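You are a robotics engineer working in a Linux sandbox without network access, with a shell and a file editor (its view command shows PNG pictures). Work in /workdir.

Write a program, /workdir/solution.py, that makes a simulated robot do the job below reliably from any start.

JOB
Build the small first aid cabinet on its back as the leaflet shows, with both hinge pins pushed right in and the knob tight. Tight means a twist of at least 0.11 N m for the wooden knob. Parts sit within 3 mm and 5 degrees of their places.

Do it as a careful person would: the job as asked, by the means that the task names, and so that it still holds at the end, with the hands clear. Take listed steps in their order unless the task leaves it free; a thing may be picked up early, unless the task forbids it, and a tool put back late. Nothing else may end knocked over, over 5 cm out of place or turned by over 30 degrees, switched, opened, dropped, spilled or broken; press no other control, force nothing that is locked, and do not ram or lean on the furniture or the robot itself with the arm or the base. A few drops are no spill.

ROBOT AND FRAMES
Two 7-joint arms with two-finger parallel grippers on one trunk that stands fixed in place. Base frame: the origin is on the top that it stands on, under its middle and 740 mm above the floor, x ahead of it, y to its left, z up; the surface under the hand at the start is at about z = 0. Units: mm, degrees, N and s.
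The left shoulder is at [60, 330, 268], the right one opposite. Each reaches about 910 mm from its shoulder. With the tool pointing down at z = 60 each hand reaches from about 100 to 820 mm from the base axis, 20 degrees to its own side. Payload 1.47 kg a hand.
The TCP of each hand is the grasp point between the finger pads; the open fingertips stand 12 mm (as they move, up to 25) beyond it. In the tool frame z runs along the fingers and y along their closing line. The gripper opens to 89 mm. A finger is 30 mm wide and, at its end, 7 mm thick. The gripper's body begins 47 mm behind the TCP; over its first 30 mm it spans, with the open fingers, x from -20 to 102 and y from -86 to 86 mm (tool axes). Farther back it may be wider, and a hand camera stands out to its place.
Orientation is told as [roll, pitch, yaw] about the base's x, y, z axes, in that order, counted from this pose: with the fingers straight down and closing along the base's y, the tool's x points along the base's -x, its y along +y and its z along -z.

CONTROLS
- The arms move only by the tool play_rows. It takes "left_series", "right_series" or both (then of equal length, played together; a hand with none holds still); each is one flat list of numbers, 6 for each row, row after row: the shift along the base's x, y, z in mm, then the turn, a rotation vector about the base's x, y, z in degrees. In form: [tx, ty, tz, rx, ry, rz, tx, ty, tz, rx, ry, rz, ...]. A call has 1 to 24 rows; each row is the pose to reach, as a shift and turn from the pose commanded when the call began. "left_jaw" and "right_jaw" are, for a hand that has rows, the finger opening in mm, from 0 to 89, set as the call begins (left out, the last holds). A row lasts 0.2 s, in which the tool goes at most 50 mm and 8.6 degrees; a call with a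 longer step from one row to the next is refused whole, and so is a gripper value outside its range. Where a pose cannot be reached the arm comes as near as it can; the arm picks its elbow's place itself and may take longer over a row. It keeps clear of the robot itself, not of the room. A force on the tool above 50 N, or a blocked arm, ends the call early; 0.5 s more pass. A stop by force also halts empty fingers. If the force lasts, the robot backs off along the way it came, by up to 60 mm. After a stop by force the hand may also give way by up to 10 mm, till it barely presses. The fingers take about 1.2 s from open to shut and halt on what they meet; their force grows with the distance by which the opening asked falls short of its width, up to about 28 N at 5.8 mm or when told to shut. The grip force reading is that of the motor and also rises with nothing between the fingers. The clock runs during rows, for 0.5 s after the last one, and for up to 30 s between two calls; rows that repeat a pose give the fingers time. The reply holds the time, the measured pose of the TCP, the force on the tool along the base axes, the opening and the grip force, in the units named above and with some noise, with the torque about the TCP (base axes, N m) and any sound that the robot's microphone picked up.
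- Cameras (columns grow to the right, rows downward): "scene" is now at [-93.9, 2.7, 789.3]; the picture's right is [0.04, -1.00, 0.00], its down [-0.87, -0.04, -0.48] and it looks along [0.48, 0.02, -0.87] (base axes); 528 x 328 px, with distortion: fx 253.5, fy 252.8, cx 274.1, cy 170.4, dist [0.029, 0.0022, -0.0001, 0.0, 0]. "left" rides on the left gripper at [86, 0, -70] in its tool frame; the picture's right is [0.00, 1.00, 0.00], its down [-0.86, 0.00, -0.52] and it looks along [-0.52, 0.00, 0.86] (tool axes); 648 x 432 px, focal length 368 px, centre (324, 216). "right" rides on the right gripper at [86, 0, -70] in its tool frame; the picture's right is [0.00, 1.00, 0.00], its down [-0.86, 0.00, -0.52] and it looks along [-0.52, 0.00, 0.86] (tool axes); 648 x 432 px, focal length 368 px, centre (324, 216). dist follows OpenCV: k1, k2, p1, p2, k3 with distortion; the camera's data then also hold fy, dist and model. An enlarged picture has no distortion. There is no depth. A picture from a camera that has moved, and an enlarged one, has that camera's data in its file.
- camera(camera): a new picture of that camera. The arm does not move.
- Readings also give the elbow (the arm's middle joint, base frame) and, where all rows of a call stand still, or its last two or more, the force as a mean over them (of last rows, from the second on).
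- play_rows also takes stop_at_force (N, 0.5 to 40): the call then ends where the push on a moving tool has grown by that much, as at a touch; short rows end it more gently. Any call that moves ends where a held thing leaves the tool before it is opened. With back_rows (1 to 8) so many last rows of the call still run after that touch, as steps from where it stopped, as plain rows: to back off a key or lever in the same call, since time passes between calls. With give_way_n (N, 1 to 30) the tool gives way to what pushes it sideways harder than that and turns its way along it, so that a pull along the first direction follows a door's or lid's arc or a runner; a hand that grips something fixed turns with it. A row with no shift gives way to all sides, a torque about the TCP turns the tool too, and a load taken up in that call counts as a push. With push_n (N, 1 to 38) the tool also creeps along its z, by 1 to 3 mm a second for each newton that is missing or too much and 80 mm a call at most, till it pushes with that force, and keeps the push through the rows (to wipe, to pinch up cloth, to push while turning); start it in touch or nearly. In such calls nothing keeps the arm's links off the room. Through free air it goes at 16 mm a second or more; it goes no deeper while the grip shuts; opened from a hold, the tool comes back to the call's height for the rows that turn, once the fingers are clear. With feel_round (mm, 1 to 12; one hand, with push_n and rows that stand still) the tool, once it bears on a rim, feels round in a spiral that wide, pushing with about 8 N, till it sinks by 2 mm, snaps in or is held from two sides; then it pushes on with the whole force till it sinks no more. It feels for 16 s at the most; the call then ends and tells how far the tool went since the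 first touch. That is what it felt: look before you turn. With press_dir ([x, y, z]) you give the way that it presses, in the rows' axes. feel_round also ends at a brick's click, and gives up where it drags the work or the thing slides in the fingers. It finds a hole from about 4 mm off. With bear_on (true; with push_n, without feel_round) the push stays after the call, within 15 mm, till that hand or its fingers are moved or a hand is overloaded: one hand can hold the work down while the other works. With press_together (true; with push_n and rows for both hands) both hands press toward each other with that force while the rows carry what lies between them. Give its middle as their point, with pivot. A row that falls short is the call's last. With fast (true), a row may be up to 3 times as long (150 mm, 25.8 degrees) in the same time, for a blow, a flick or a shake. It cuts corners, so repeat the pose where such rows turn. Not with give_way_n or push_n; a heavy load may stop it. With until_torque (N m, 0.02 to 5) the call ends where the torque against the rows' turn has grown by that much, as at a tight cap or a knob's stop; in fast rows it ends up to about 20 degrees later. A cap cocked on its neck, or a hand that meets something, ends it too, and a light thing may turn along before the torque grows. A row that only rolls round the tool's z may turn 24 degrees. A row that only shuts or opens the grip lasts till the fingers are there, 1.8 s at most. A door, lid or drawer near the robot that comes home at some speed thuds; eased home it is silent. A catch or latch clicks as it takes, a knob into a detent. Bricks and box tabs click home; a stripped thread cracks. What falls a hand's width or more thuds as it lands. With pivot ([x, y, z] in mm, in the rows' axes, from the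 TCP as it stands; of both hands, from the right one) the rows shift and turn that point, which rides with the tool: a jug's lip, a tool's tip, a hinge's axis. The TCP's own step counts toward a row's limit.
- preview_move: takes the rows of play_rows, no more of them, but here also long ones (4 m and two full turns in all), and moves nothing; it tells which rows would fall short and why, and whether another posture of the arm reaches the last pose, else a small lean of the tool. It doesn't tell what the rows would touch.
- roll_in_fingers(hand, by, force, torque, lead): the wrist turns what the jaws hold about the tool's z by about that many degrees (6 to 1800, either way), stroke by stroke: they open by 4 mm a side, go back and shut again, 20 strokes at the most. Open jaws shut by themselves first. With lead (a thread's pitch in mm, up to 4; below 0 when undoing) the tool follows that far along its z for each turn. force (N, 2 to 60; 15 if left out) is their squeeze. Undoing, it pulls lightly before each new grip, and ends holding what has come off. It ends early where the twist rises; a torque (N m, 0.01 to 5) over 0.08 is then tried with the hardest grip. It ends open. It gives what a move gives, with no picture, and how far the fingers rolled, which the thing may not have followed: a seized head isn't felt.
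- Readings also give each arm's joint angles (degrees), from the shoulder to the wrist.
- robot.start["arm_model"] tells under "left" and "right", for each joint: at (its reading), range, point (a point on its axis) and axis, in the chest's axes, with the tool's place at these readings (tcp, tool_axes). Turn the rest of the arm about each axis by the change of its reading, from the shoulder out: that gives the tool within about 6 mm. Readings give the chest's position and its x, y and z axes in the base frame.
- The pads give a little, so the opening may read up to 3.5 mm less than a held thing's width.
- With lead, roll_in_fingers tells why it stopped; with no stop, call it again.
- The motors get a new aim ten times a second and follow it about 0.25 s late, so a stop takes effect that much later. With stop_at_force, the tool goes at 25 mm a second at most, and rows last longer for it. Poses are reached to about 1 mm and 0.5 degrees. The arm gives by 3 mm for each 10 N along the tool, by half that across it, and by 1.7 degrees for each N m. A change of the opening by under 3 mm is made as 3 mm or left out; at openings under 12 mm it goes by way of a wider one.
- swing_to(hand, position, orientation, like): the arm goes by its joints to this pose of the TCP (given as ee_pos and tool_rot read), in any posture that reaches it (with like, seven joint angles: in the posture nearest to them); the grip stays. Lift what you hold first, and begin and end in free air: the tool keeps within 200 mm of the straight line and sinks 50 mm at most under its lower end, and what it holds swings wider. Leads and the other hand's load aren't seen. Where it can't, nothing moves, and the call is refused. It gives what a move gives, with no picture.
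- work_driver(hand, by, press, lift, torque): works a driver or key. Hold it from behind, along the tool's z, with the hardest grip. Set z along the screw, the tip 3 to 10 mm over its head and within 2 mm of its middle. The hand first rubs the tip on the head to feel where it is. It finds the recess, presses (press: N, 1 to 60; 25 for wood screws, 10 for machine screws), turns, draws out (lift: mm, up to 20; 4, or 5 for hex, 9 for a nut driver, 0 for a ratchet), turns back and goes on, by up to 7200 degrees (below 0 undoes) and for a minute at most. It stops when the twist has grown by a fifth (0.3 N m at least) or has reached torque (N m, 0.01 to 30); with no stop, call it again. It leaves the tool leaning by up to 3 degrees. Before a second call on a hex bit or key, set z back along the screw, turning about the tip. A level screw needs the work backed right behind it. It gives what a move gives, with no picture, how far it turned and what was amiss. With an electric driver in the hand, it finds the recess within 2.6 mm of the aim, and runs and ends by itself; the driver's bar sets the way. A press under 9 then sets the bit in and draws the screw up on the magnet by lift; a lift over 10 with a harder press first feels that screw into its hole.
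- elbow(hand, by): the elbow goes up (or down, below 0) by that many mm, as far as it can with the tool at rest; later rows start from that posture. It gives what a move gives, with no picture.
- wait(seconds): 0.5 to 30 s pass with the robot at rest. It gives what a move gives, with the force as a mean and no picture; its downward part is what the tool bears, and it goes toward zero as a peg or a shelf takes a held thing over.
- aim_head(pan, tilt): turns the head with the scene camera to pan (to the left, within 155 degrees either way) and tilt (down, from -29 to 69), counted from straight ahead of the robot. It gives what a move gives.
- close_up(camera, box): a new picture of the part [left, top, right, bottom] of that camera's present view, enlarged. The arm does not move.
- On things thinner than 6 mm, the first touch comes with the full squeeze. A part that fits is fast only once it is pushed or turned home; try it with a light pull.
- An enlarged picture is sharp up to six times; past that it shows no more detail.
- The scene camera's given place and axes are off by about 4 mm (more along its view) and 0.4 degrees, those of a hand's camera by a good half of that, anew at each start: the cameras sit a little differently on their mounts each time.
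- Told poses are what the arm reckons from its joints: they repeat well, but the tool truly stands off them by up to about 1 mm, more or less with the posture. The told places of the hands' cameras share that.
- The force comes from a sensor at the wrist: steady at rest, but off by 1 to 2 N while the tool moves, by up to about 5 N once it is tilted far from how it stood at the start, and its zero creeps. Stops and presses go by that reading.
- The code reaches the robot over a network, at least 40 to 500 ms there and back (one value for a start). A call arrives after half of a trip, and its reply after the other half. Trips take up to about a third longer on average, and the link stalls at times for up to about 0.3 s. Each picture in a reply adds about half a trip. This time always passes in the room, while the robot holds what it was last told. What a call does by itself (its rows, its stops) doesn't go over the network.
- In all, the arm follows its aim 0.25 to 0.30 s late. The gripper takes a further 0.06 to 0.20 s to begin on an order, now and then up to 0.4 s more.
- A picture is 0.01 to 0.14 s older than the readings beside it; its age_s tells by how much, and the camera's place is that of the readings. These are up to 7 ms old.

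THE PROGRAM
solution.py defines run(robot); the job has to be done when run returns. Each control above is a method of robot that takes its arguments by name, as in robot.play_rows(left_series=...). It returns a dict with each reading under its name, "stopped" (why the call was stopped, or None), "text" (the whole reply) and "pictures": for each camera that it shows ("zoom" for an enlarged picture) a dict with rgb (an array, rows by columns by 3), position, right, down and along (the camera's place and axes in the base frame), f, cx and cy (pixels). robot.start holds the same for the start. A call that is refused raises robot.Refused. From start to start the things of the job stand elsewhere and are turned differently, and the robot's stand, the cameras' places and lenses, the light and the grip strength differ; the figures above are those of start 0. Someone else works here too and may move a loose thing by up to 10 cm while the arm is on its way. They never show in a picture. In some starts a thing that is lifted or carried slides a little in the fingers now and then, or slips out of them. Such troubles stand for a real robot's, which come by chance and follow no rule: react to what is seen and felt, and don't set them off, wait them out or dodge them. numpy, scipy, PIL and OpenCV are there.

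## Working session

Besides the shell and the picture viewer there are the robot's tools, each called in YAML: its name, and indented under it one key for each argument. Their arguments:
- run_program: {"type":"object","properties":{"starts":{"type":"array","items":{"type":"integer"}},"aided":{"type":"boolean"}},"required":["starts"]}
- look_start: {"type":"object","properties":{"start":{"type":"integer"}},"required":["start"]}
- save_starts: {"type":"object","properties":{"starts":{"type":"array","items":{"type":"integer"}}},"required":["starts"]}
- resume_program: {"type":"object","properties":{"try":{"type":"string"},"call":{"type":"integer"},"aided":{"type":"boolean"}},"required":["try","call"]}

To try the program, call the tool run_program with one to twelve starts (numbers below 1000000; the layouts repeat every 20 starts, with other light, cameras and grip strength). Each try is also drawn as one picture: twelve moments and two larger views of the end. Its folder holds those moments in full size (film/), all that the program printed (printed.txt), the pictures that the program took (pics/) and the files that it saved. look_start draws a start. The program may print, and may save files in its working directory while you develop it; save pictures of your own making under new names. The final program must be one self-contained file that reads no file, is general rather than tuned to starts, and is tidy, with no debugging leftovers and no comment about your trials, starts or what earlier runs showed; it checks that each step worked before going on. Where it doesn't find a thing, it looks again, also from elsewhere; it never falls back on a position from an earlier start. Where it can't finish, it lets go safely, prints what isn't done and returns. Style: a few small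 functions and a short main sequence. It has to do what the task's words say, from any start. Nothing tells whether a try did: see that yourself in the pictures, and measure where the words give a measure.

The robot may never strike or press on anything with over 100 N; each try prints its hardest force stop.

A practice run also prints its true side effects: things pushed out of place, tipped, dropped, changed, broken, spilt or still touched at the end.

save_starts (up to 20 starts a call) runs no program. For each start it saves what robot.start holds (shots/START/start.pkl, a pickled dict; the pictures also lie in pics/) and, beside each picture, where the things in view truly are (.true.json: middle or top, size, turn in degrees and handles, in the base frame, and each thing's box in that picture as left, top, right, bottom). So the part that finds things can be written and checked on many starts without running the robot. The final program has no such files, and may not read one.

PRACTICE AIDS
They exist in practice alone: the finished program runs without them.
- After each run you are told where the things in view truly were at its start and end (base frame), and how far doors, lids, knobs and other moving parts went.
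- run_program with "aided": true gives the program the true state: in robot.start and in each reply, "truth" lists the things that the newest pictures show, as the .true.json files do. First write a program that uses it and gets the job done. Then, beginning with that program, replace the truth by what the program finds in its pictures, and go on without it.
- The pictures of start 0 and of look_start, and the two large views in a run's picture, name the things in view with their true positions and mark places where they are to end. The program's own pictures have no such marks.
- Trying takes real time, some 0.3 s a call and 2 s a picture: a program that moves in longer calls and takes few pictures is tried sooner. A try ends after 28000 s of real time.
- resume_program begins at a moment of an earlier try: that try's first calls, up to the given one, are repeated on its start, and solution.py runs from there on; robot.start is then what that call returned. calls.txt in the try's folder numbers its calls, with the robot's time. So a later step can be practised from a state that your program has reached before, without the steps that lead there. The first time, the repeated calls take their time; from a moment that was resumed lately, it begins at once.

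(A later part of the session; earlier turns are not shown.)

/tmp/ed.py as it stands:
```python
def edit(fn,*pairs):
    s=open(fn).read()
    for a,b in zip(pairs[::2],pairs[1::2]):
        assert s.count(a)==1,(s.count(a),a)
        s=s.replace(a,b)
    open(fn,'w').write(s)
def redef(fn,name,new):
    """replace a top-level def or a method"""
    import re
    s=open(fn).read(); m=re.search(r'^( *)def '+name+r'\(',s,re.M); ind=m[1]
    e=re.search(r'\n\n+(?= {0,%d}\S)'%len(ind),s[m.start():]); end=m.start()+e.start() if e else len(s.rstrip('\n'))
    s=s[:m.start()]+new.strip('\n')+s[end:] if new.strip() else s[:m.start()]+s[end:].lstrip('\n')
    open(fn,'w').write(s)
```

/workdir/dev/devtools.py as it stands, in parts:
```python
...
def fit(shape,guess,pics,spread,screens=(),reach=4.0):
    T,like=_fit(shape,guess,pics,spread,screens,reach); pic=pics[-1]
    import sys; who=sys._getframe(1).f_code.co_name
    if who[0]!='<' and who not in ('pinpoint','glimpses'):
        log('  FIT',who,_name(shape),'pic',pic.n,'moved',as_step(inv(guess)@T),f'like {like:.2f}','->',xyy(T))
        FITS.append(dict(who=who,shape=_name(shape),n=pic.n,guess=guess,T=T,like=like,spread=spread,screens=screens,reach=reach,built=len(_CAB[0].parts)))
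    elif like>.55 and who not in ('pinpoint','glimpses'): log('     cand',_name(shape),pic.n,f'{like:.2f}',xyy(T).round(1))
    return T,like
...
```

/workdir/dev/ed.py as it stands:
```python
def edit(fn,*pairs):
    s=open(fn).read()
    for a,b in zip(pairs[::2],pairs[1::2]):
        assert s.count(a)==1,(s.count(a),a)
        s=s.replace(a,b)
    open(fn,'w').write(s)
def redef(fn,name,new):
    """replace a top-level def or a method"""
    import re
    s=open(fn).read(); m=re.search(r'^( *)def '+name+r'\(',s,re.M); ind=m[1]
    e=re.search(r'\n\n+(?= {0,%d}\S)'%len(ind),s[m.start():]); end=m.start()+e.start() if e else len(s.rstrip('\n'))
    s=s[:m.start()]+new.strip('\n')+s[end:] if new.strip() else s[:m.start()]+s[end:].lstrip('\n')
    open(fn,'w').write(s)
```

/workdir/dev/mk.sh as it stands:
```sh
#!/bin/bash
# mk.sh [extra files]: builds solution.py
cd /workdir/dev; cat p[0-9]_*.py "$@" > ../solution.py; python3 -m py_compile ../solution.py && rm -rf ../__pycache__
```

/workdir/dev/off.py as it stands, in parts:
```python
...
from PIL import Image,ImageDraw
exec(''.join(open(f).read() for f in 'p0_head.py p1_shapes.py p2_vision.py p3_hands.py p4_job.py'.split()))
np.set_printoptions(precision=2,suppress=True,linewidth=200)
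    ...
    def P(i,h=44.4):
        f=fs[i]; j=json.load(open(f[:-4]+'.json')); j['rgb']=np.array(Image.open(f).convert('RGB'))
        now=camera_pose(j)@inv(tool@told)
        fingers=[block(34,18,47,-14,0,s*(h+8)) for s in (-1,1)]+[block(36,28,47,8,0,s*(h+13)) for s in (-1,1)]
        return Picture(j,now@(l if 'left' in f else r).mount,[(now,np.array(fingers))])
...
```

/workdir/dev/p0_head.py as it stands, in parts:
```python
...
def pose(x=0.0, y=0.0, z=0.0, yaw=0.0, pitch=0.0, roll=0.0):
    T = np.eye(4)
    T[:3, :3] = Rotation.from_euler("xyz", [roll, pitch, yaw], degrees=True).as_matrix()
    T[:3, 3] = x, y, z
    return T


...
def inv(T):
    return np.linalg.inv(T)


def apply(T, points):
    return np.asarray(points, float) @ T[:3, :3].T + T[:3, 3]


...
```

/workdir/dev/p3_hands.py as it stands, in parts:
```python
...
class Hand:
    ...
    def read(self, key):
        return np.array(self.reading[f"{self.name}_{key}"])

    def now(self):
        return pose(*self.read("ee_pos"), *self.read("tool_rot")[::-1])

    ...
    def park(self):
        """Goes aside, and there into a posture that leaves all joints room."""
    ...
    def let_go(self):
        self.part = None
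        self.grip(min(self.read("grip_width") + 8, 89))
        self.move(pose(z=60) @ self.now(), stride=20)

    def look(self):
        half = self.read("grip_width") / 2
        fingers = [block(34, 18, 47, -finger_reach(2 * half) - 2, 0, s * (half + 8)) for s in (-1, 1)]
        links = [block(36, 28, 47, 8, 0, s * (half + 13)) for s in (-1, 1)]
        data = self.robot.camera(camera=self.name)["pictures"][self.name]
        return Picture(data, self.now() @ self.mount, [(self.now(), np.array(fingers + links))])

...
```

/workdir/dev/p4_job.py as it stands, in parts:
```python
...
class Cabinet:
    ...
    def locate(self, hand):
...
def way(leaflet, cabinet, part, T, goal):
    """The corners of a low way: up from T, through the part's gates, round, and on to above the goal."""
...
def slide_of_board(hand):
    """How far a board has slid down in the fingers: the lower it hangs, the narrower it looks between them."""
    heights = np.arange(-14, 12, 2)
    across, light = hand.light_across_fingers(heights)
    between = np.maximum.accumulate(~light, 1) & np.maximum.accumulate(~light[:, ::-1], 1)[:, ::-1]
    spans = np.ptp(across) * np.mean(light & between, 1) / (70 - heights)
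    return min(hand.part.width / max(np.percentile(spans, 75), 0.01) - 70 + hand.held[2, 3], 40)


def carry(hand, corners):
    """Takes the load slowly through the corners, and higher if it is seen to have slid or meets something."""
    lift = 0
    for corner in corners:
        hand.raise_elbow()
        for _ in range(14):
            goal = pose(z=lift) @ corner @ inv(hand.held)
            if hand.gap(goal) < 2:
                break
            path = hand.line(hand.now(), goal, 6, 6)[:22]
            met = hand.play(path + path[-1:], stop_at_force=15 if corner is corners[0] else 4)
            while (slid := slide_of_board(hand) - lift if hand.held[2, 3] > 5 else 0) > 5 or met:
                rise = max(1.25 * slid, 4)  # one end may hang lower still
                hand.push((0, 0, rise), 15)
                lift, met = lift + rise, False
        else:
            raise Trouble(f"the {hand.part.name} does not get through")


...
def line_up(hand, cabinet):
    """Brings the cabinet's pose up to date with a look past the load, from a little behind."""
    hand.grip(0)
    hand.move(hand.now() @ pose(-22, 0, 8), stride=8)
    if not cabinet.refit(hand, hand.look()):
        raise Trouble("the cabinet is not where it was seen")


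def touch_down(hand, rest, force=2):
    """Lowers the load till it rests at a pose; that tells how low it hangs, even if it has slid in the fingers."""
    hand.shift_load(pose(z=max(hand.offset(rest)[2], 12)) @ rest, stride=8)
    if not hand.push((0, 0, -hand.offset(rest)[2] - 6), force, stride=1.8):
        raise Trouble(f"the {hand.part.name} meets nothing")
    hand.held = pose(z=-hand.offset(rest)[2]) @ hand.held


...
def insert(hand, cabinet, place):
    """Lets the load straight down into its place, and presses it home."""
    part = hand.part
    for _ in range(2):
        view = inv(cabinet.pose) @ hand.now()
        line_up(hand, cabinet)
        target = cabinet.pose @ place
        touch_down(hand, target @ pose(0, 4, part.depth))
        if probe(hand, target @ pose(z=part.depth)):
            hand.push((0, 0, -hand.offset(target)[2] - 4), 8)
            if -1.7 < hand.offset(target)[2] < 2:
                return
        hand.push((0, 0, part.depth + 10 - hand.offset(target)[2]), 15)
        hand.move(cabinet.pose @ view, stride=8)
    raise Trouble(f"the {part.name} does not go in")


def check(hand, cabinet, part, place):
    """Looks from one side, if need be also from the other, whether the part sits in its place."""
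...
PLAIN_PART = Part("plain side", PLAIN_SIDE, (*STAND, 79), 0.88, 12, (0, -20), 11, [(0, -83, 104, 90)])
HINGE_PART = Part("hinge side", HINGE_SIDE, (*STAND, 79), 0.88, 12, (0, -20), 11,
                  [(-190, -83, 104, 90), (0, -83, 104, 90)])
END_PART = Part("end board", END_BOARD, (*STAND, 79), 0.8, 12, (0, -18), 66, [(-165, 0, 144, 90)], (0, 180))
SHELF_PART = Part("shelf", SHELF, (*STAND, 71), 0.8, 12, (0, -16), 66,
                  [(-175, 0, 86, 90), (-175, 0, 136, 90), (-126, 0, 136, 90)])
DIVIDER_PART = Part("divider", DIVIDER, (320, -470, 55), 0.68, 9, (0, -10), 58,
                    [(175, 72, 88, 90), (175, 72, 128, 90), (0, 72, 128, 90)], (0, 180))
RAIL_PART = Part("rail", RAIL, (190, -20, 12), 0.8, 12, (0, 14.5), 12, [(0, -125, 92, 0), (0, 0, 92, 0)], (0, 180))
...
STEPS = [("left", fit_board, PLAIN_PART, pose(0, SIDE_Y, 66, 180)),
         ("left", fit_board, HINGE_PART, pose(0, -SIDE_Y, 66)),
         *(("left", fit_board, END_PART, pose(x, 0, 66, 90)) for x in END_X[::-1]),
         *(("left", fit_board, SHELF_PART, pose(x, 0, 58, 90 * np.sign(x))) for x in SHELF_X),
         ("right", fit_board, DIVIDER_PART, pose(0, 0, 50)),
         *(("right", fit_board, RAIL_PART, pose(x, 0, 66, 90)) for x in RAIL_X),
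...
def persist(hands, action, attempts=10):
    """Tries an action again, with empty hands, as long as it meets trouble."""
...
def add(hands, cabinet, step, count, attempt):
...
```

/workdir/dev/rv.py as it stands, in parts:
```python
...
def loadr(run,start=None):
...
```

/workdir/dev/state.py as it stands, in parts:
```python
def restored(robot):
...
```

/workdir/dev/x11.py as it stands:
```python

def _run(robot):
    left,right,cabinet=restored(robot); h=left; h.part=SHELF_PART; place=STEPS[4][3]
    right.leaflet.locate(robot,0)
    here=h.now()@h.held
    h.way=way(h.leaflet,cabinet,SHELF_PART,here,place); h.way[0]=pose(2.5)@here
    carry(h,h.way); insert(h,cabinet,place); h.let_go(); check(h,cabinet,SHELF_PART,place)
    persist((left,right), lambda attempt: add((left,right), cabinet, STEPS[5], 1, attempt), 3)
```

```bash
cd /workdir/dev; sed -n 1,135p p2_vision.py; cat rv.py | head -40; sed -n 55,100p p1_shapes.py
```

```text
# ---------------------------------------------------------------- seeing

class Picture:
    """A picture with its camera's pose, and the (pose, blocks) of the fingers in front of it."""

    def __init__(self, data, camera, screens=()):
        self.rgb = data["rgb"].astype(np.float32)
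        self.f, self.centre = data["f"], np.array([data["cx"], data["cy"]]) - 0.5
        self.camera, self.screens = camera, list(screens)

    def project(self, points):
        p = apply(inv(self.camera), points)
        return self.centre + self.f * p[..., :2] / np.maximum(p[..., 2:], 1)

    def colours(self, uv):
        return cv2.remap(self.rgb, uv.astype(np.float32), None, cv2.INTER_LINEAR, borderMode=cv2.BORDER_REPLICATE)

    def shows(self, points, screens=()):
        """Which of the points are in the picture and behind none of the blocks."""
        uv = self.project(points)
        clear = np.all((uv > 3) & (uv < np.array(self.rgb.shape[1::-1]) - 4), axis=1)
        for T, blocks in [*self.screens, *screens]:
            eye = apply(inv(T), self.camera[:3, 3])
            rays = apply(inv(T), points) - eye + 1e-9
            ends = (blocks - eye)[:, :, None] / rays
            enter, leave = ends.min(1).max(2), ends.max(1).min(2)
            clear &= ~np.any((enter < leave) & (leave > 0) & (enter < 1 - 1.5 / np.linalg.norm(rays, axis=1)), axis=0)
        return clear


def camera_pose(data):
    T = pose(*data["position"])
    T[:3, :3] = Rotation.from_matrix(np.c_[data["right"], data["down"], data["along"]]).as_matrix()
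    return T


def edges_in_view(pic, shape, T, screens):
    rows = shape.seen_from(apply(inv(T), pic.camera[:3, 3]))
    return rows[pic.shows(apply(T, rows[:, :3]), [(T, shape.blocks), *screens])]


def likeness(shape, T, pic, screens=(), pick=np.min):
    """The share of the lengthwise or of the crosswise edges, as picked, that show where the pose has them."""
    rows = edges_in_view(pic, shape, T, screens)
    if not len(rows):
        return 0.0
    across = rows[:, None, :3] + np.array([-2.1, -1.4, -0.7, 0.7, 1.4, 2.1])[:, None] * rows[:, None, 6:9]
    colours = pic.colours(pic.project(apply(T, across)))
    values = np.einsum("nsc,nc->ns", colours, rows[:, 9:])
    step = (values[:, :3].mean(1) - values[:, 3:].mean(1)) / (colours[:, :3].mean((1, 2)) + 40)
    facing = rows[:, 6:8] ** 2
    return pick(np.clip(step / 0.15, 0, 1) @ facing / (facing.sum(0) + 0.5))


def match_edges(pic, shape, T, reach, screens):
    """For the shape's edge points in view: the point, the outward normal in the picture,
    the pixels by which the edge truly lies farther out, and its contrast."""
    rows = edges_in_view(pic, shape, T, screens)
    if not len(rows):
        return np.zeros((0, 3)), np.zeros((0, 2)), np.zeros(0), np.zeros(0)
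    points = apply(T, rows[:, :3])
    uv = pic.project(points)
    along, out = (pic.project(apply(T, rows[:, :3] + rows[:, k:k + 3])) - uv for k in (3, 6))
    normal = unit(along)[:, ::-1] * (1, -1)
    normal *= np.where(np.sum(normal * out, 1) < 0, -1, 1)[:, None]
    width = np.clip(reach * pic.f / np.linalg.norm(points - pic.camera[:3, 3], axis=1), 2, 30)
    steps = np.arange(-width.max() - 4, width.max() + 4, 0.5)
    lines = uv[:, None] + steps[:, None] * normal[:, None]
    colours = sum(pic.colours(lines + k * along[:, None]) for k in (-0.8, -0.4, 0, 0.4, 0.8)) / 5
    drop, light_drop = (-cv2.GaussianBlur(np.gradient(np.einsum("nsc,nc->ns", c, rows[:, 9:]), axis=1), (0, 1), 1.2)
                        for c in (7 * colours, colours ** 2.4))
    peak = (drop[:, 1:-1] >= drop[:, :-2]) & (drop[:, 1:-1] > drop[:, 2:]) & (abs(steps[1:-1]) < width[:, None] + 0.5)
    merit = np.where(peak, drop[:, 1:-1], 0) * np.exp(-0.5 * (steps[1:-1] / width[:, None]) ** 2)
    i, k = np.arange(len(rows)), merit.argmax(1) + 1
    contrast = np.where(merit.max(1) > 0, drop[i, k], 0)
    # A blurred edge is centred where the light, not the pixel value, falls fastest.
    k = np.clip(k, 3, len(steps) - 4)
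    k += np.argmax([light_drop[i, k + j] for j in range(-2, 3)], axis=0) - 2
    before, top, after = (light_drop[i, k + j] for j in (-1, 0, 1))
    offset = steps[k] + 0.25 * np.clip((after - before) / np.maximum(2 * top - before - after, 1e-6), -1, 1)
    return points, normal, offset, contrast


def edge_slopes(pic, points, normal, frame):
    """How each edge point moves along its normal when the frame that carries it is nudged."""
    p = apply(inv(pic.camera), points)
    grad = np.c_[normal, -np.sum(normal * p[:, :2], 1) / p[:, 2]] * pic.f / p[:, 2:]
    grad = grad @ pic.camera[:3, :3].T @ frame[:3, :3]
    return np.c_[grad, np.radians(np.cross(apply(inv(frame), points), grad))]


def edge_weights(offset, contrast, slack):
    return np.clip((contrast - 5) / 25, 0, 1) / (1 + (offset / slack) ** 2) ** 2


def fit(shape, guess, pics, spread, screens=(), reach=4.0):
    """The pose near the guess that suits the pictures best, and its likeness in the worst of them.
    spread is how far the guess may be off along and about its own axes."""
    T, bleed = guess, 0.0
    prior = np.diag(1 / np.r_[spread, 0.1] ** 2)
    for now in np.geomspace(reach, 0.5, 9):
        H, g = prior.copy(), -prior @ np.r_[as_step(inv(guess) @ T), bleed]
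        for pic in pics:
            points, normal, offset, contrast = match_edges(pic, shape, T, now, screens)
            scale = pic.f / np.linalg.norm(points - pic.camera[:3, 3], axis=1)
            J = np.c_[edge_slopes(pic, points, normal, T), np.ones(len(points))]
            w = edge_weights(offset - bleed, contrast, np.maximum(0.8 * now * scale, 0.8))
            H += J.T @ (J * w[:, None])
            g += J.T @ (w * (offset - bleed))
        step = np.linalg.solve(H, g)
        T, bleed = T @ nudge(step[:6]), bleed + step[6]
    return T, min(likeness(shape, T, pic, screens) for pic in pics)


def search(shape, height, pic, count=8, cell=2.0, span=300):
    """Level poses at a given height where a picture shows outlines like the shape's."""
    eye, along = pic.camera[:3, 3], pic.camera[:3, 2]
    middle = eye + along * (height - eye[2]) / along[2]
    steps = np.arange(-span, span, cell)
    grid = middle + np.stack([*np.meshgrid(steps, steps), np.zeros((len(steps),) * 2)], -1)
    colours = pic.colours(pic.project(grid))
    shown = pic.shows(grid.reshape(-1, 3)).reshape(grid.shape[:2])
    rows = shape.seen_from(np.array([0, 0, 400.0]))
    rows = rows[abs(rows[:, 2]) < 5]
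    facing = unit(rows[:, 6:8]) ** 2
    weights = facing @ facing.sum(0) ** -0.7
    answers = {}
    for tint in set(map(tuple, rows[:, 9:])):
        slope = np.stack([cv2.Scharr(colours @ np.float32(tint), -1, *d) / 16 for d in ((1, 0), (0, 1))], -1)
        size = np.linalg.norm(slope, axis=-1)
        for k in range(24):
            answer = np.clip(-unit(slope) @ pose(yaw=15 * k)[:2, 0], 0, 1) ** 6 * size / (size + 20) * shown
            answers[tint, k] = np.pad(cv2.blur(answer.astype(np.float32), (2, 2)), 100)
    best, best_yaw = np.zeros((2, *shown.shape), np.float32)
from off import *
def loadr(run,start=None):
    r=glob.glob(f'{HERE}/../runs/{run:03d}_start{"*" if start is None else start}')[0]; D=pickle.load(open(r+'/dump.pkl','rb'))
    files=sorted((f for f in glob.glob(r+'/pics/*.png') if not os.path.basename(f).startswith('000_')),key=lambda f:int(os.path.basename(f).split('_')[0]))
    files=files[len(files)-len(D['pics']):]
    class L:
        def __getitem__(s,i):
            d=dict(D['pics'][i]); d['rgb']=np.array(Image.open(files[i]).convert('RGB'))
            p=Picture(d,d['camera'],d['screens']); p.__dict__.update({k:d[k] for k in ('tool','hand','t','truth','held','part')}); p.n=i; return p
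        def __len__(s): return len(files)
    return L(),D
def shape_of(D,f):
    return joined([(globals()[s],p) for s,p in D['parts'][:f['built']]]) if f['shape']=='joined' else globals()[f['shape']]
def show(run,start,ns,cols=3,k=1.5,out='a'):
    P,D=loadr(run,start); ims=[]
    for n in ns:
        p=P[n]; im=Image.fromarray(p.rgb.astype(np.uint8)).resize((int(648*k),int(432*k)),Image.BICUBIC)
        for f in D['fits']:
            if f['n']==n: im=overlay(p,shape_of(D,f),f['T'],f['screens'],k=k,im=im)
        ImageDraw.Draw(im).text((5,5),str(n),fill='yellow'); ims.append(im)
    mont(ims,cols,out)
if __name__=='__main__':
    ns=[int(x) for x in sys.argv[3].split(',')]
    show(int(sys.argv[1]),sys.argv[2],ns,2 if len(ns)<5 else 3,1.4 if len(ns)<5 else 1)
    normals = unit(np.diff(profile, axis=0))[:, ::-1] * (1, -1)
    angles = np.linspace(0, 2 * np.pi, 36, endpoint=False)
    radial = np.c_[np.cos(angles), np.sin(angles), 0 * angles]

    def contour(eye):
        eye = apply(inv(frame), eye)
        facing = [n[0] * (radial @ eye - r) + n[1] * (eye[2] - z) > 0 for (r, z), n in zip(profile, normals)]
        rows = []
        for i, (r, z) in enumerate(profile[1:-1]):
            n = normals[i] + normals[i + 1]
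            rim = np.c_[r * radial + (0, 0, z), np.cross((0, 0, 1), radial), n[0] * radial + (0, 0, n[1]), [tint] * 36]
            rows.append(rim[facing[i] != facing[i + 1]])
        for (r, z), (r2, z2), n in zip(profile, profile[1:], normals):
            cosine = (r * n[0] - n[1] * (eye[2] - z)) / (n[0] * np.hypot(*eye[:2]) + 1e-9)
            for turn in (-1, 1) if abs(cosine) < 1 else ():
                out = pose(yaw=np.degrees(np.arctan2(eye[1], eye[0]) + turn * np.arccos(cosine)))[:3, 0]
                rows.append(edge(r * out + (0, 0, z), r2 * out + (0, 0, z2), out, tint, gap=1.5))
        return carried(frame, np.vstack(rows))
    return contour


def bar(length, width, height):
    """The contour, for any eye above it, of a red square bar with shaded ends."""
    rim = outline(rectangle(length, width), tint=RED, gap=3)
    rim[rim[:, 6] != 0, 9:] = SHADED_RED

    def contour(eye):
        rows = rim.copy()
        rows[np.sum((eye - rim[:, :3]) * rim[:, 6:9], 1) > 0, 2] -= height
        return rows
    return contour


def carried(T, rows):
    return np.c_[apply(T, rows[:, :3]), rows[:, 3:6] @ T[:3, :3].T, rows[:, 6:9] @ T[:3, :3].T, rows[:, 9:]]


END_X, SHELF_X, RAIL_X, SIDE_Y = (-126, 126), (-42, 42), (-100, -16, 68), 83
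GROOVES = END_X + SHELF_X
MORTISES = [rectangle(41, 13, x, y)[::-1] for x in (-85, 85) for y in (-SIDE_Y, SIDE_Y)]

PANEL = Shape([outline(c) for c in [rectangle(280, 190), *MORTISES]], [block(280, 190, 0, -12)])
PANEL_CORNER = Shape([edge((-100, -95, 0), (100, -95, 0), (0, -1, 0), PALE),
                      edge((140, -80, -12), (140, 95, -12), (1, 0, 0), SHADED_PALE)], PANEL.blocks)
HINGE_SIDE = board(280, 12, 66, GROOVES + RAIL_X, extra=[block(18, 14, 12, -18, x, -13) for x in (-131, 131)])
PLAIN_SIDE = board(280, 12, 66, GROOVES + tuple(-x for x in RAIL_X))
```

```bash
cd /workdir/dev; cat > held.py <<'E'
from rv import *
import re
parts={p.name:p for p in (PLAIN_PART,HINGE_PART,END_PART,SHELF_PART,DIVIDER_PART,RAIL_PART)}
def measure(part,pic,H):
    T,like=max((fit(part.shape,H@pose(x),[pic],(4,0.3,1,0.05,2,0.3)) for x in range(-15,16,5)),key=lambda f:f[1])
    return apply(inv(H),T[:3,3]),like,fit(part.shape,H,[pic],(.1,0.3,1,0.05,2,0.3))[1]
for a in sys.argv[1:]:
    run,s=a.split(':'); P,D=loadr(int(run),s)
    for f in D['fits']:
        if f['who']!='refit': continue
        d=D['pics'][f['n']]
        if d['part'] not in parts: continue
        pic=P[f['n']]; part=parts[d['part']]; H=pic.tool@pic.held
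        c=[x for x in pic.truth if part.name.split()[-1] in x['name']]
        x=min(c,key=lambda x:np.linalg.norm(x['centre']-H[:3,3])); tr=apply(inv(H),x['centre'])
        dz=tr[2]-{'shelf':-28.7,'end board':-32.7,'divider':-24.7,'rail':-6,'plain side':-38,'hinge side':-32}[part.name]
        if abs(dz)>3: H=H@pose(z=dz)
        m,l,l0=measure(part,pic,H)
        print(a,f['n'],part.name,'true x %.1f dz %.1f'%(tr[0],dz),'meas',m.round(1),'like %.2f / %.2f'%(l,l0))
E
python3 held.py 79:415 73:404 73:414 73:419
```

```text
79:415 7 shelf true x 14.0 dz -35.8 meas [14.1 -0.4 -0.7] like 0.84 / 0.43
79:415 8 shelf true x 14.0 dz 0.4 meas [13.9 -0.4 -0.6] like 0.83 / 0.36
73:404 24 plain side true x 0.2 dz -0.4 meas [-0.4  0.2 -1. ] like 0.63 / 0.64
73:404 34 hinge side true x 0.3 dz -3.1 meas [-1.6  0.3 -0.5] like 0.46 / 0.49
73:404 45 end board true x 0.0 dz 0.5 meas [ 0.7 -0.1 -0.6] like 0.89 / 0.89
73:404 53 end board true x -0.7 dz -0.5 meas [ 0.2 -0.1 -0.7] like 0.87 / 0.87
73:404 63 shelf true x 1.0 dz 0.1 meas [-3.5 -0.   1.6] like 0.90 / 0.88
73:404 76 shelf true x 0.2 dz 0.4 meas [ 5.8 -0.  -3.3] like 0.86 / 0.80
73:404 89 divider true x -0.2 dz -0.1 meas [-0.6 -0.  -0.2] like 0.43 / 0.43
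73:404 98 rail true x -0.2 dz 0.2 meas [0.2 0.1 0.2] like 0.89 / 0.89
73:404 103 rail true x -0.5 dz 0.2 meas [0.2 0.1 0.1] like 0.89 / 0.89
73:404 108 rail true x -0.5 dz 1.2 meas [-6.2 -0.1  2.4] like 0.94 / 0.94
73:414 24 plain side true x 1.0 dz -0.7 meas [ 2.5 -0.5  1.5] like 0.51 / 0.50
73:414 34 hinge side true x -0.7 dz -1.0 meas [ 2.8 -0.2 -0.8] like 0.45 / 0.44
73:414 45 end board true x -0.1 dz -0.7 meas [ 2.4 -0.2 -0.9] like 0.38 / 0.00
73:414 53 end board true x 0.4 dz -0.7 meas [19.2 -0.2 -0.3] like 0.15 / 0.00
73:414 63 shelf true x 0.6 dz -0.1 meas [-0.  -0.1  0.9] like 0.89 / 0.89
73:414 76 shelf true x -0.4 dz -0.2 meas [-2.6  0.  -0.3] like 0.79 / 0.89
73:414 89 divider true x 1.0 dz 0.4 meas [-12.   -0.1  -0.3] like 0.29 / 0.00
73:414 93 rail true x 0.8 dz 0.9 meas [ 0.2 -0.4 -1.2] like 0.89 / 0.89
73:414 97 rail true x 2.4 dz 0.1 meas [14.2 -0.4 -1.2] like 0.09 / 0.00
73:414 105 rail true x 1.3 dz -0.7 meas [-11.4  -0.3  -2.2] like 0.17 / 0.00
73:419 24 plain side true x -0.4 dz -0.3 meas [ 1.9 -0.4  1.3] like 0.56 / 0.56
73:419 34 hinge side true x -0.2 dz -0.3 meas [-0.7  0.   0.7] like 0.61 / 0.62
73:419 45 end board true x 0.4 dz -0.6 meas [-0.2  0.  -0.7] like 0.89 / 0.89
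73:419 53 end board true x 0.3 dz 0.5 meas [-0.3  0.  -0.8] like 0.87 / 0.87
73:419 63 shelf true x -0.5 dz 0.2 meas [ 0.2 -0.  -0.1] like 0.86 / 0.87
73:419 76 shelf true x 0.6 dz 0.1 meas [-1.8 -0.   0.6] like 0.78 / 0.76
73:419 89 divider true x 1.3 dz 0.2 meas [ 1.7 -0.  -0.5] like 0.52 / 0.52
73:419 95 rail true x 0.5 dz -0.3 meas [-0.2 -0.1 -1.2] like 0.89 / 0.89
73:419 99 rail true x -0.3 dz -0.0 meas [-0.1 -0.   0.2] like 0.48 / 0.47
73:419 103 rail true x -0.3 dz 1.0 meas [-0.3  0.1  1.1] like 0.94 / 0.94
```

```bash
cd /workdir/dev; cat > /tmp/e.py <<'E'
from ed import *
f='p4_job.py'
edit(f,'''def touch_down(hand''','''def sight_load(hand):
    """A part that has slid may also have gone lengthwise; this allows for that, if a picture clearly shows it."""
    load, pic = hand.now() @ hand.held, hand.look()
    fits = [fit(hand.part.shape, load @ pose(x), [pic], (4 if x else 0.1, 0.3, 1, 0.05, 2, 0.3))
            for x in (0, 5, -5, 10, -10, 15, -15)]
    T, like = max(fits, key=lambda f: f[1])
    if like > max(0.6, fits[0][1] + 0.25):
        hand.held = hand.held @ pose(apply(inv(load), T[:3, 3])[0])


def touch_down(hand''')
edit(f,'''    for _ in range(2):
        view = inv(cabinet.pose) @ hand.now()
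        line_up(hand, cabinet)
''','''    for again in (False, True):
        view = inv(cabinet.pose) @ hand.now()
        line_up(hand, cabinet)
        if again:
            sight_load(hand)
''')
E
PYTHONPATH=/tmp python3 /tmp/e.py; ./mk.sh devtools.py state.py x11.py
```

```text
(no output)
```

resume_program:
  try: "073_start415"
  call: 269
  aided: true

```text
start 415: the program ran to its end; ended at 560 s after 37 calls; force stops 0; side effects: none; picture: runs/080_start415/film.png
truly, at the start (base frame, mm): cabinet back panel middle [381.0, 24.0, 6.0], turned -92.0 degrees; hinge side middle [299.0, 302.0, 47.0], turned -166.0 degrees; plain side middle [311.0, 253.0, 41.0], turned -166.0 degrees; end board middle [259.0, 467.0, 46.0], turned -76.0 degrees; grooved shelf middle [280.0, 381.0, 42.0], turned -76.0 degrees; end board middle [270.0, 424.0, 46.0], turned -76.0 degrees; grooved shelf middle [290.0, 339.0, 42.0], turned -76.0 degrees; divider middle [318.0, -431.0, 30.0], turned -7.0 degrees; guard rail middle [178.0, 103.0, 6.0], turned 17.0 degrees; guard rail middle [150.0, -81.0, 6.0], turned -9.0 degrees; guard rail middle [242.0, 36.0, 6.0], turned 9.0 degrees; glazed cabinet door middle [360.0, -238.0, 30.0], turned 180.0 degrees; hinge pin middle [179.0, -413.0, 13.0], turned -97.0 degrees; hinge pin middle [224.0, -419.0, 13.0], turned -97.0 degrees; wooden knob middle [538.0, -359.0, 15.0], turned -100.0 degrees; leaflet middle [620.0, 159.0, 133.0], turned -90.0 degrees
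truly, at the end (base frame, mm): cabinet back panel middle [381.0, 24.0, 6.0], turned -92.0 degrees; hinge side middle [291.0, 27.0, 46.0], turned -92.0 degrees; plain side middle [464.0, 21.0, 40.0], turned 88.0 degrees; end board middle [377.0, -102.0, 45.0], turned -92.0 degrees; grooved shelf middle [306.0, 322.0, 42.0], turned -88.0 degrees; end board middle [386.0, 150.0, 45.0], turned -92.0 degrees; grooved shelf middle [378.0, 91.0, 52.0], turned -4.0 degrees; divider middle [318.0, -431.0, 30.0], turned -7.0 degrees; guard rail middle [178.0, 103.0, 6.0], turned 17.0 degrees; guard rail middle [150.0, -81.0, 6.0], turned -9.0 degrees; guard rail middle [242.0, 36.0, 6.0], turned 9.0 degrees; glazed cabinet door middle [360.0, -238.0, 30.0], turned 180.0 degrees; hinge pin middle [179.0, -413.0, 13.0], turned -97.0 degrees; hinge pin middle [224.0, -419.0, 13.0], turned -97.0 degrees; wooden knob middle [538.0, -359.0, 15.0], turned -100.0 degrees; leaflet middle [620.0, 159.0, 133.0], turned -90.0 degrees
560 TROUBLE the shelf slipped out of the fingers
CRASH Trouble('the shelf slipped out of the fingers')
end 560.3 8 pics
```

```bash
cd /workdir/dev; W=190 ./lg 80 415 0 2700 'TROUBLE|HUNTED|>> |FIT|INHAND|SLID|PROBE' | head -50
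```

```text
 499.2 INHAND shelf 0 [8.2 -0.3 -49.6] tilt 10
 499.2 SLID shelf 24.7
 502.0 INHAND shelf 1 [13.6 -0. -66.6] tilt 2
 502.0 SLID shelf 40
 504.1 INHAND shelf 2 [12.8 -0.6 -66.9] tilt 2
 504.1 SLID shelf 40
 508.6 INHAND shelf 3 [12.6 -0.4 -66.9] tilt 2
 508.6 SLID shelf 40
 512.0 INHAND shelf 4 [13.4 0.2 -67.] tilt 2
 512.0 SLID shelf 40
 515.5 INHAND shelf 5 [13.1 -0.9 -66.6] tilt 2
 515.5 SLID shelf 40
 520.3 INHAND shelf 6 [12.7 -0.3 -66.9] tilt 1
 520.3 SLID shelf 40
 520.3 >> insert left
 523.6 INHAND shelf 7 [12.7 -0.2 -66.8] tilt 1
 523.6 FIT refit joined pic 7 moved [0.23 0.19 0.26 0.03 -0.06 0.03] like 0.81 -> [381.56 24.42 12.08 0.03 -0.06 -91.97]
 560.3 TROUBLE the shelf slipped out of the fingers
```

```bash
cd /workdir/dev; cat > /tmp/e.py <<'E'
from ed import *
f='p4_job.py'
s=open(f).read(); a=s.index('def sight_load('); b=s.index('def touch_down(')
open(f,'w').write(s[:a]+'''def sight_board(hand):
    """A board that has slid far down in the fingers may also have gone lengthwise; this allows for that."""
    slid = slide_of_board(hand)
    if slid > 18:
        load, pic = hand.now() @ hand.held @ pose(z=-slid), hand.look()
        T, like = max((fit(hand.part.shape, load @ pose(x), [pic], (4, 0.3, 4, 0.05, 2, 0.3))
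                       for x in range(-20, 21, 5)), key=lambda f: f[1])
        if like > 0.6:
            hand.held = hand.held @ pose(apply(inv(load), T[:3, 3])[0])


'''+s[b:])
edit(f,'''    for again in (False, True):
        view = inv(cabinet.pose) @ hand.now()
        line_up(hand, cabinet)
        if again:
            sight_load(hand)
''','''    for _ in range(2):
        view = inv(cabinet.pose) @ hand.now()
        line_up(hand, cabinet)
        sight_board(hand)
''')
edit(f,'''it looks between them."""
''','''it looks between them."""
    if hand.held[2, 3] < 5:  # anything else is held by the fingertips, where that does not show
        return 0
''')
edit(f,"slide_of_board(hand) - lift if hand.held[2, 3] > 5 else 0)","slide_of_board(hand) - lift)")
E
PYTHONPATH=/tmp python3 /tmp/e.py; ./mk.sh devtools.py state.py x11.py
```

```text
(no output)
```

resume_program:
  try: "073_start415"
  call: 269
  aided: true

```text
start 415: the program ran to its end; ended at 503 s after 7 calls; force stops 0; side effects: none; picture: runs/081_start415/film.png
truly, at the start (base frame, mm): cabinet back panel middle [381.0, 24.0, 6.0], turned -92.0 degrees; hinge side middle [299.0, 302.0, 47.0], turned -166.0 degrees; plain side middle [311.0, 253.0, 41.0], turned -166.0 degrees; end board middle [259.0, 467.0, 46.0], turned -76.0 degrees; grooved shelf middle [280.0, 381.0, 42.0], turned -76.0 degrees; end board middle [270.0, 424.0, 46.0], turned -76.0 degrees; grooved shelf middle [290.0, 339.0, 42.0], turned -76.0 degrees; divider middle [318.0, -431.0, 30.0], turned -7.0 degrees; guard rail middle [178.0, 103.0, 6.0], turned 17.0 degrees; guard rail middle [150.0, -81.0, 6.0], turned -9.0 degrees; guard rail middle [242.0, 36.0, 6.0], turned 9.0 degrees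; glazed cabinet door middle [360.0, -238.0, 30.0], turned 180.0 degrees; hinge pin middle [179.0, -413.0, 13.0], turned -97.0 degrees; hinge pin middle [224.0, -419.0, 13.0], turned -97.0 degrees; wooden knob middle [538.0, -359.0, 15.0], turned -100.0 degrees; leaflet middle [620.0, 159.0, 133.0], turned -90.0 degrees
truly, at the end (base frame, mm): cabinet back panel middle [381.0, 24.0, 6.0], turned -92.0 degrees; hinge side middle [291.0, 27.0, 46.0], turned -92.0 degrees; plain side middle [464.0, 21.0, 40.0], turned 88.0 degrees; end board middle [377.0, -102.0, 45.0], turned -92.0 degrees; grooved shelf middle [307.0, 321.0, 42.0], turned -88.0 degrees; end board middle [386.0, 150.0, 45.0], turned -92.0 degrees; grooved shelf middle [358.0, 234.0, 42.0], turned -88.0 degrees; divider middle [318.0, -431.0, 30.0], turned -7.0 degrees; guard rail middle [178.0, 103.0, 6.0], turned 17.0 degrees; guard rail middle [150.0, -81.0, 6.0], turned -9.0 degrees; guard rail middle [242.0, 36.0, 6.0], turned 9.0 degrees; glazed cabinet door middle [360.0, -238.0, 30.0], turned 180.0 degrees; hinge pin middle [179.0, -413.0, 13.0], turned -97.0 degrees; hinge pin middle [224.0, -419.0, 13.0], turned -97.0 degrees; wooden knob middle [538.0, -359.0, 15.0], turned -100.0 degrees; board stand middle [308.0, 299.0, 15.0], turned -88.0 degrees
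503 TROUBLE the shelf slipped out of the fingers
CRASH Trouble('the shelf slipped out of the fingers')
end 502.9 1 pics
```

```bash
cd /workdir/dev; W=190 ./lg 81 415 519 2700 'TROUBLE|HUNTED|>> |FIT|INHAND|SLID|PROBE|cand|touch_down' | head -40
```

```text
(no output)
```

```bash
cd /workdir/dev; cat > x11.py <<'E'

def _run(robot):
    left,right,cabinet=restored(robot); h=left; h.part=SHELF_PART; place=STEPS[4][3]
    right.leaflet.locate(robot,0)
    here=h.now()@h.held
    h.way=way(h.leaflet,cabinet,SHELF_PART,here,place); h.way[0]=pose(2.5)@here
    try:
        carry(h,h.way); insert(h,cabinet,place); h.let_go(); check(h,cabinet,SHELF_PART,place)
    except Trouble:
        persist((left,right), lambda attempt: add((left,right), cabinet, STEPS[4], 2, attempt+1), 3)
    persist((left,right), lambda attempt: add((left,right), cabinet, STEPS[5], 1, attempt), 3)
    left.park()
E
./mk.sh devtools.py state.py x11.py
```

```text
(no output)
```

resume_program:
  try: "073_start415"
  call: 269
  aided: true

```text
start 415: the program ran to its end; ended at 739 s after 134 calls; force stops 0; side effects: none; picture: runs/082_start415/film.png
truly, at the start (base frame, mm): cabinet back panel middle [381.0, 24.0, 6.0], turned -92.0 degrees; hinge side middle [299.0, 302.0, 47.0], turned -166.0 degrees; plain side middle [311.0, 253.0, 41.0], turned -166.0 degrees; end board middle [259.0, 467.0, 46.0], turned -76.0 degrees; grooved shelf middle [280.0, 381.0, 42.0], turned -76.0 degrees; end board middle [270.0, 424.0, 46.0], turned -76.0 degrees; grooved shelf middle [290.0, 339.0, 42.0], turned -76.0 degrees; divider middle [318.0, -431.0, 30.0], turned -7.0 degrees; guard rail middle [178.0, 103.0, 6.0], turned 17.0 degrees; guard rail middle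 [150.0, -81.0, 6.0], turned -9.0 degrees; guard rail middle [242.0, 36.0, 6.0], turned 9.0 degrees; glazed cabinet door middle [360.0, -238.0, 30.0], turned 180.0 degrees; hinge pin middle [179.0, -413.0, 13.0], turned -97.0 degrees; hinge pin middle [224.0, -419.0, 13.0], turned -97.0 degrees; wooden knob middle [538.0, -359.0, 15.0], turned -100.0 degrees; leaflet middle [620.0, 159.0, 133.0], turned -90.0 degrees
truly, at the end (base frame, mm): cabinet back panel middle [381.0, 24.0, 6.0], turned -92.0 degrees; hinge side middle [291.0, 27.0, 46.0], turned -92.0 degrees; plain side middle [464.0, 21.0, 40.0], turned 88.0 degrees; end board middle [377.0, -102.0, 45.0], turned -92.0 degrees; grooved shelf middle [379.0, -18.0, 41.0], turned 88.0 degrees; end board middle [386.0, 150.0, 45.0], turned -92.0 degrees; grooved shelf middle [383.0, 66.0, 41.0], turned -92.0 degrees; divider middle [318.0, -431.0, 30.0], turned -7.0 degrees; guard rail middle [178.0, 103.0, 6.0], turned 17.0 degrees; guard rail middle [150.0, -81.0, 6.0], turned -9.0 degrees; guard rail middle [242.0, 36.0, 6.0], turned 9.0 degrees; glazed cabinet door middle [360.0, -238.0, 30.0], turned 180.0 degrees; hinge pin middle [179.0, -413.0, 13.0], turned -97.0 degrees; hinge pin middle [224.0, -419.0, 13.0], turned -97.0 degrees; wooden knob middle [538.0, -359.0, 15.0], turned -100.0 degrees; red knob middle [305.0, 565.0, 16.0], turned -90.0 degrees
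end 734.3 28 pics
```

```bash
cd /workdir/dev; W=190 ./lg 82 415 0 2700 'TROUBLE|HUNTED|>> |FIT|INHAND|SLID|PROBE|touch_down' | head -50
```

```text
 499.1 INHAND shelf 0 [8.1 0.7 -48.7] tilt 10
 499.1 SLID shelf 24.7
 501.9 INHAND shelf 1 [12.6 -0.9 -65.8] tilt 2
 501.9 SLID shelf 40
 504.0 INHAND shelf 2 [12.5 -0.7 -66.4] tilt 2
 504.0 SLID shelf 40
 508.5 INHAND shelf 3 [13. -0.9 -65.2] tilt 2
 508.5 SLID shelf 40
 511.9 INHAND shelf 4 [13.3 0. -65.2] tilt 2
 511.9 SLID shelf 40
 515.4 INHAND shelf 5 [13.1 -0.4 -65.] tilt 2
 515.4 SLID shelf 40
 520.2 INHAND shelf 6 [13.2 -0.9 -65.6] tilt 2
 520.2 SLID shelf 40
 520.2 >> insert left
 523.5 INHAND shelf 7 [13.9 -0.5 -66.1] tilt 2
 523.5 FIT refit joined pic 7 moved [-0.12 0.42 0.16 0. -0.05 -0.02] like 0.82 -> [381.8 24.76 11.98 0. -0.05 -92.02]
 523.5 INHAND shelf 8 [13.9 -0.5 -66.1] tilt 2
 523.5 SLID shelf 40
 523.5 INHAND shelf 9 [13.9 -0.5 -66.1] tilt 2
 523.5 offset shelf [-7.34 -3.95 62.27 -0.1 0.2 -0.08] touch_down
 526.5 offset shelf [-0.31 0.16 63.1 -0.1 -0.3 0.52] touch_down
 529.3 offset shelf [0.33 -0.19 36.67 -0.2 -0.2 0.52] touch_down
 569.6 PROBE left shelf True 18 [2.3 -0.05 -0.28]
 577.3 >> check left shelf
 580.5 FIT refit joined pic 10 moved [-0.3 -0.27 0.28 0.02 -0.06 0.01] like 0.85 -> [381.54 25.07 12.1 0.02 -0.06 -92.01]
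 580.5 FIT check SHELF pic 10 moved [0.26 -0.81 -0.87 0. -0.06 -0.11] like 0.89 -> [382.78 67.86 68.95 0. -0.06 177.88]
 591.3 >> hunt left shelf
 634.0 HUNTED shelf [305.7 324. 70. 0. 0. -177.7] truth [([306.0, 322.0, 42.0], -88.0, 0)]
 634.0 >> take left shelf
 649.6 FIT straddle SHELF pic 15 moved [-0.12 2.14 0.1 0. -0.01 0.12] like 0.96 -> [305.91 321.9 70.1 0. -0.01 -177.59]
 659.6 INHAND shelf 16 [-0.7 0.3 -28.] tilt 0
 667.6 INHAND shelf 17 [-0.7 0.1 -27.6] tilt 1
 670.6 INHAND shelf 18 [-0.7 -0. -28.4] tilt 0
 675.1 INHAND shelf 19 [-0.3 0.6 -28.3] tilt 0
 679.7 INHAND shelf 20 [-0.5 0.5 -28.5] tilt 0
 686.6 INHAND shelf 21 [-0.8 -0.5 -27.9] tilt 0
 689.9 INHAND shelf 22 [0. -0.7 -27.9] tilt 0
 697.7 INHAND shelf 23 [-0.9 -0.9 -27.9] tilt 0
 700.8 INHAND shelf 24 [-0.6 -0.9 -27.9] tilt 0
 700.8 >> insert left
 704.0 INHAND shelf 25 [-0.7 -0.9 -27.7] tilt 0
 704.0 FIT refit joined pic 25 moved [-0. -0.65 0.45 -0. -0.04 -0.02] like 0.70 -> [380.89 25.09 12.28 -0. -0.04 -92.03]
 704.0 INHAND shelf 26 [-0.7 -0.9 -27.7] tilt 0
 704.0 offset shelf [-21.75 -4.1 19.88 0.1 -0.11 -0.07] touch_down
 706.8 offset shelf [-0.18 0. 20.48 -0. -0.11 -0.07] touch_down
 710.3 offset shelf [0.34 0.12 -0.72 -0. -0.01 -0.07] touch_down
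 713.0 PROBE left shelf True 1 [0.09 -0.02 0.03]
 720.2 >> check left shelf
 723.7 FIT refit joined pic 27 moved [0.09 -0.31 0.38 0. -0.08 0.04] like 0.81 -> [380.57 25.01 12.2 0. -0.08 -91.99]
```

```bash
cd /workdir/dev; mkdir -p old/v74; ./mk.sh; cp p?_*.py ../solution.py old/v74/; awk 'length>120' ../solution.py; ./mk.sh devtools.py; cat ok.py | head -30
```

```text
import pickle,glob,sys,numpy as np
want={'hinge side':[(0,-90,40)],'plain side':[(0,83,34)],'end board':[(-126,0,39),(126,0,39)],'grooved shelf':[(-42,0,35),(42,0,35)],'divider':[(0,0,31)],
 'guard rail':[(-100,0,66),(-16,0,66),(68,0,66)],'glazed cabinet door':[(0,-7,84)],'hinge pin':[(128,-97,78),(-128,-97,78)],'wooden knob':[(0,70.5,99)]}
for d in sorted(glob.glob(f'/workdir/runs/{int(sys.argv[1]):03d}_start*')):
    D=pickle.load(open(d+'/dump.pkl','rb')); seen={}
    F=[f for f in D['fits'] if f['who']=='refit']
    for p in D['pics']:
        t=p['truth'] or []; pan=[x for x in t if x['name']=='cabinet back panel']; f=[f for f in F if f['n']<=p_n] if (p_n:=next(i for i,q in enumerate(D['pics']) if q is p)) else []
        if not pan or not f: continue
        R=f[-1]['T'][:3,:3]; c=np.array(pan[0]['centre'])
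        for x in t:
            if x['name'] in want:
                r=(x['centre']-c)@R; k=int(np.argmin([np.linalg.norm(r-w) for w in want[x['name']]])); e=r-want[x['name']][k]
                if np.linalg.norm(e)<30: seen[x['name'],k]=(e,x['tilt'])
    miss=[(n,k) for n in want for k in range(len(want[n])) if (n,k) not in seen]
    worst=sorted(seen.items(),key=lambda kv:-np.linalg.norm(kv[1][0]))[:2]
    print(d.split('/')[-1],'missing',miss,'worst',[(k[0],e.round(1).tolist()) for k,(e,_) in worst],'pins',[seen.get(('hinge pin',k),([9]*3,))[0][0].round(1).item() for k in (0,1) if ('hinge pin',k) in seen],'tilt',max(t for k,(_,t) in seen.items() if 'pin' not in k[0]))
```

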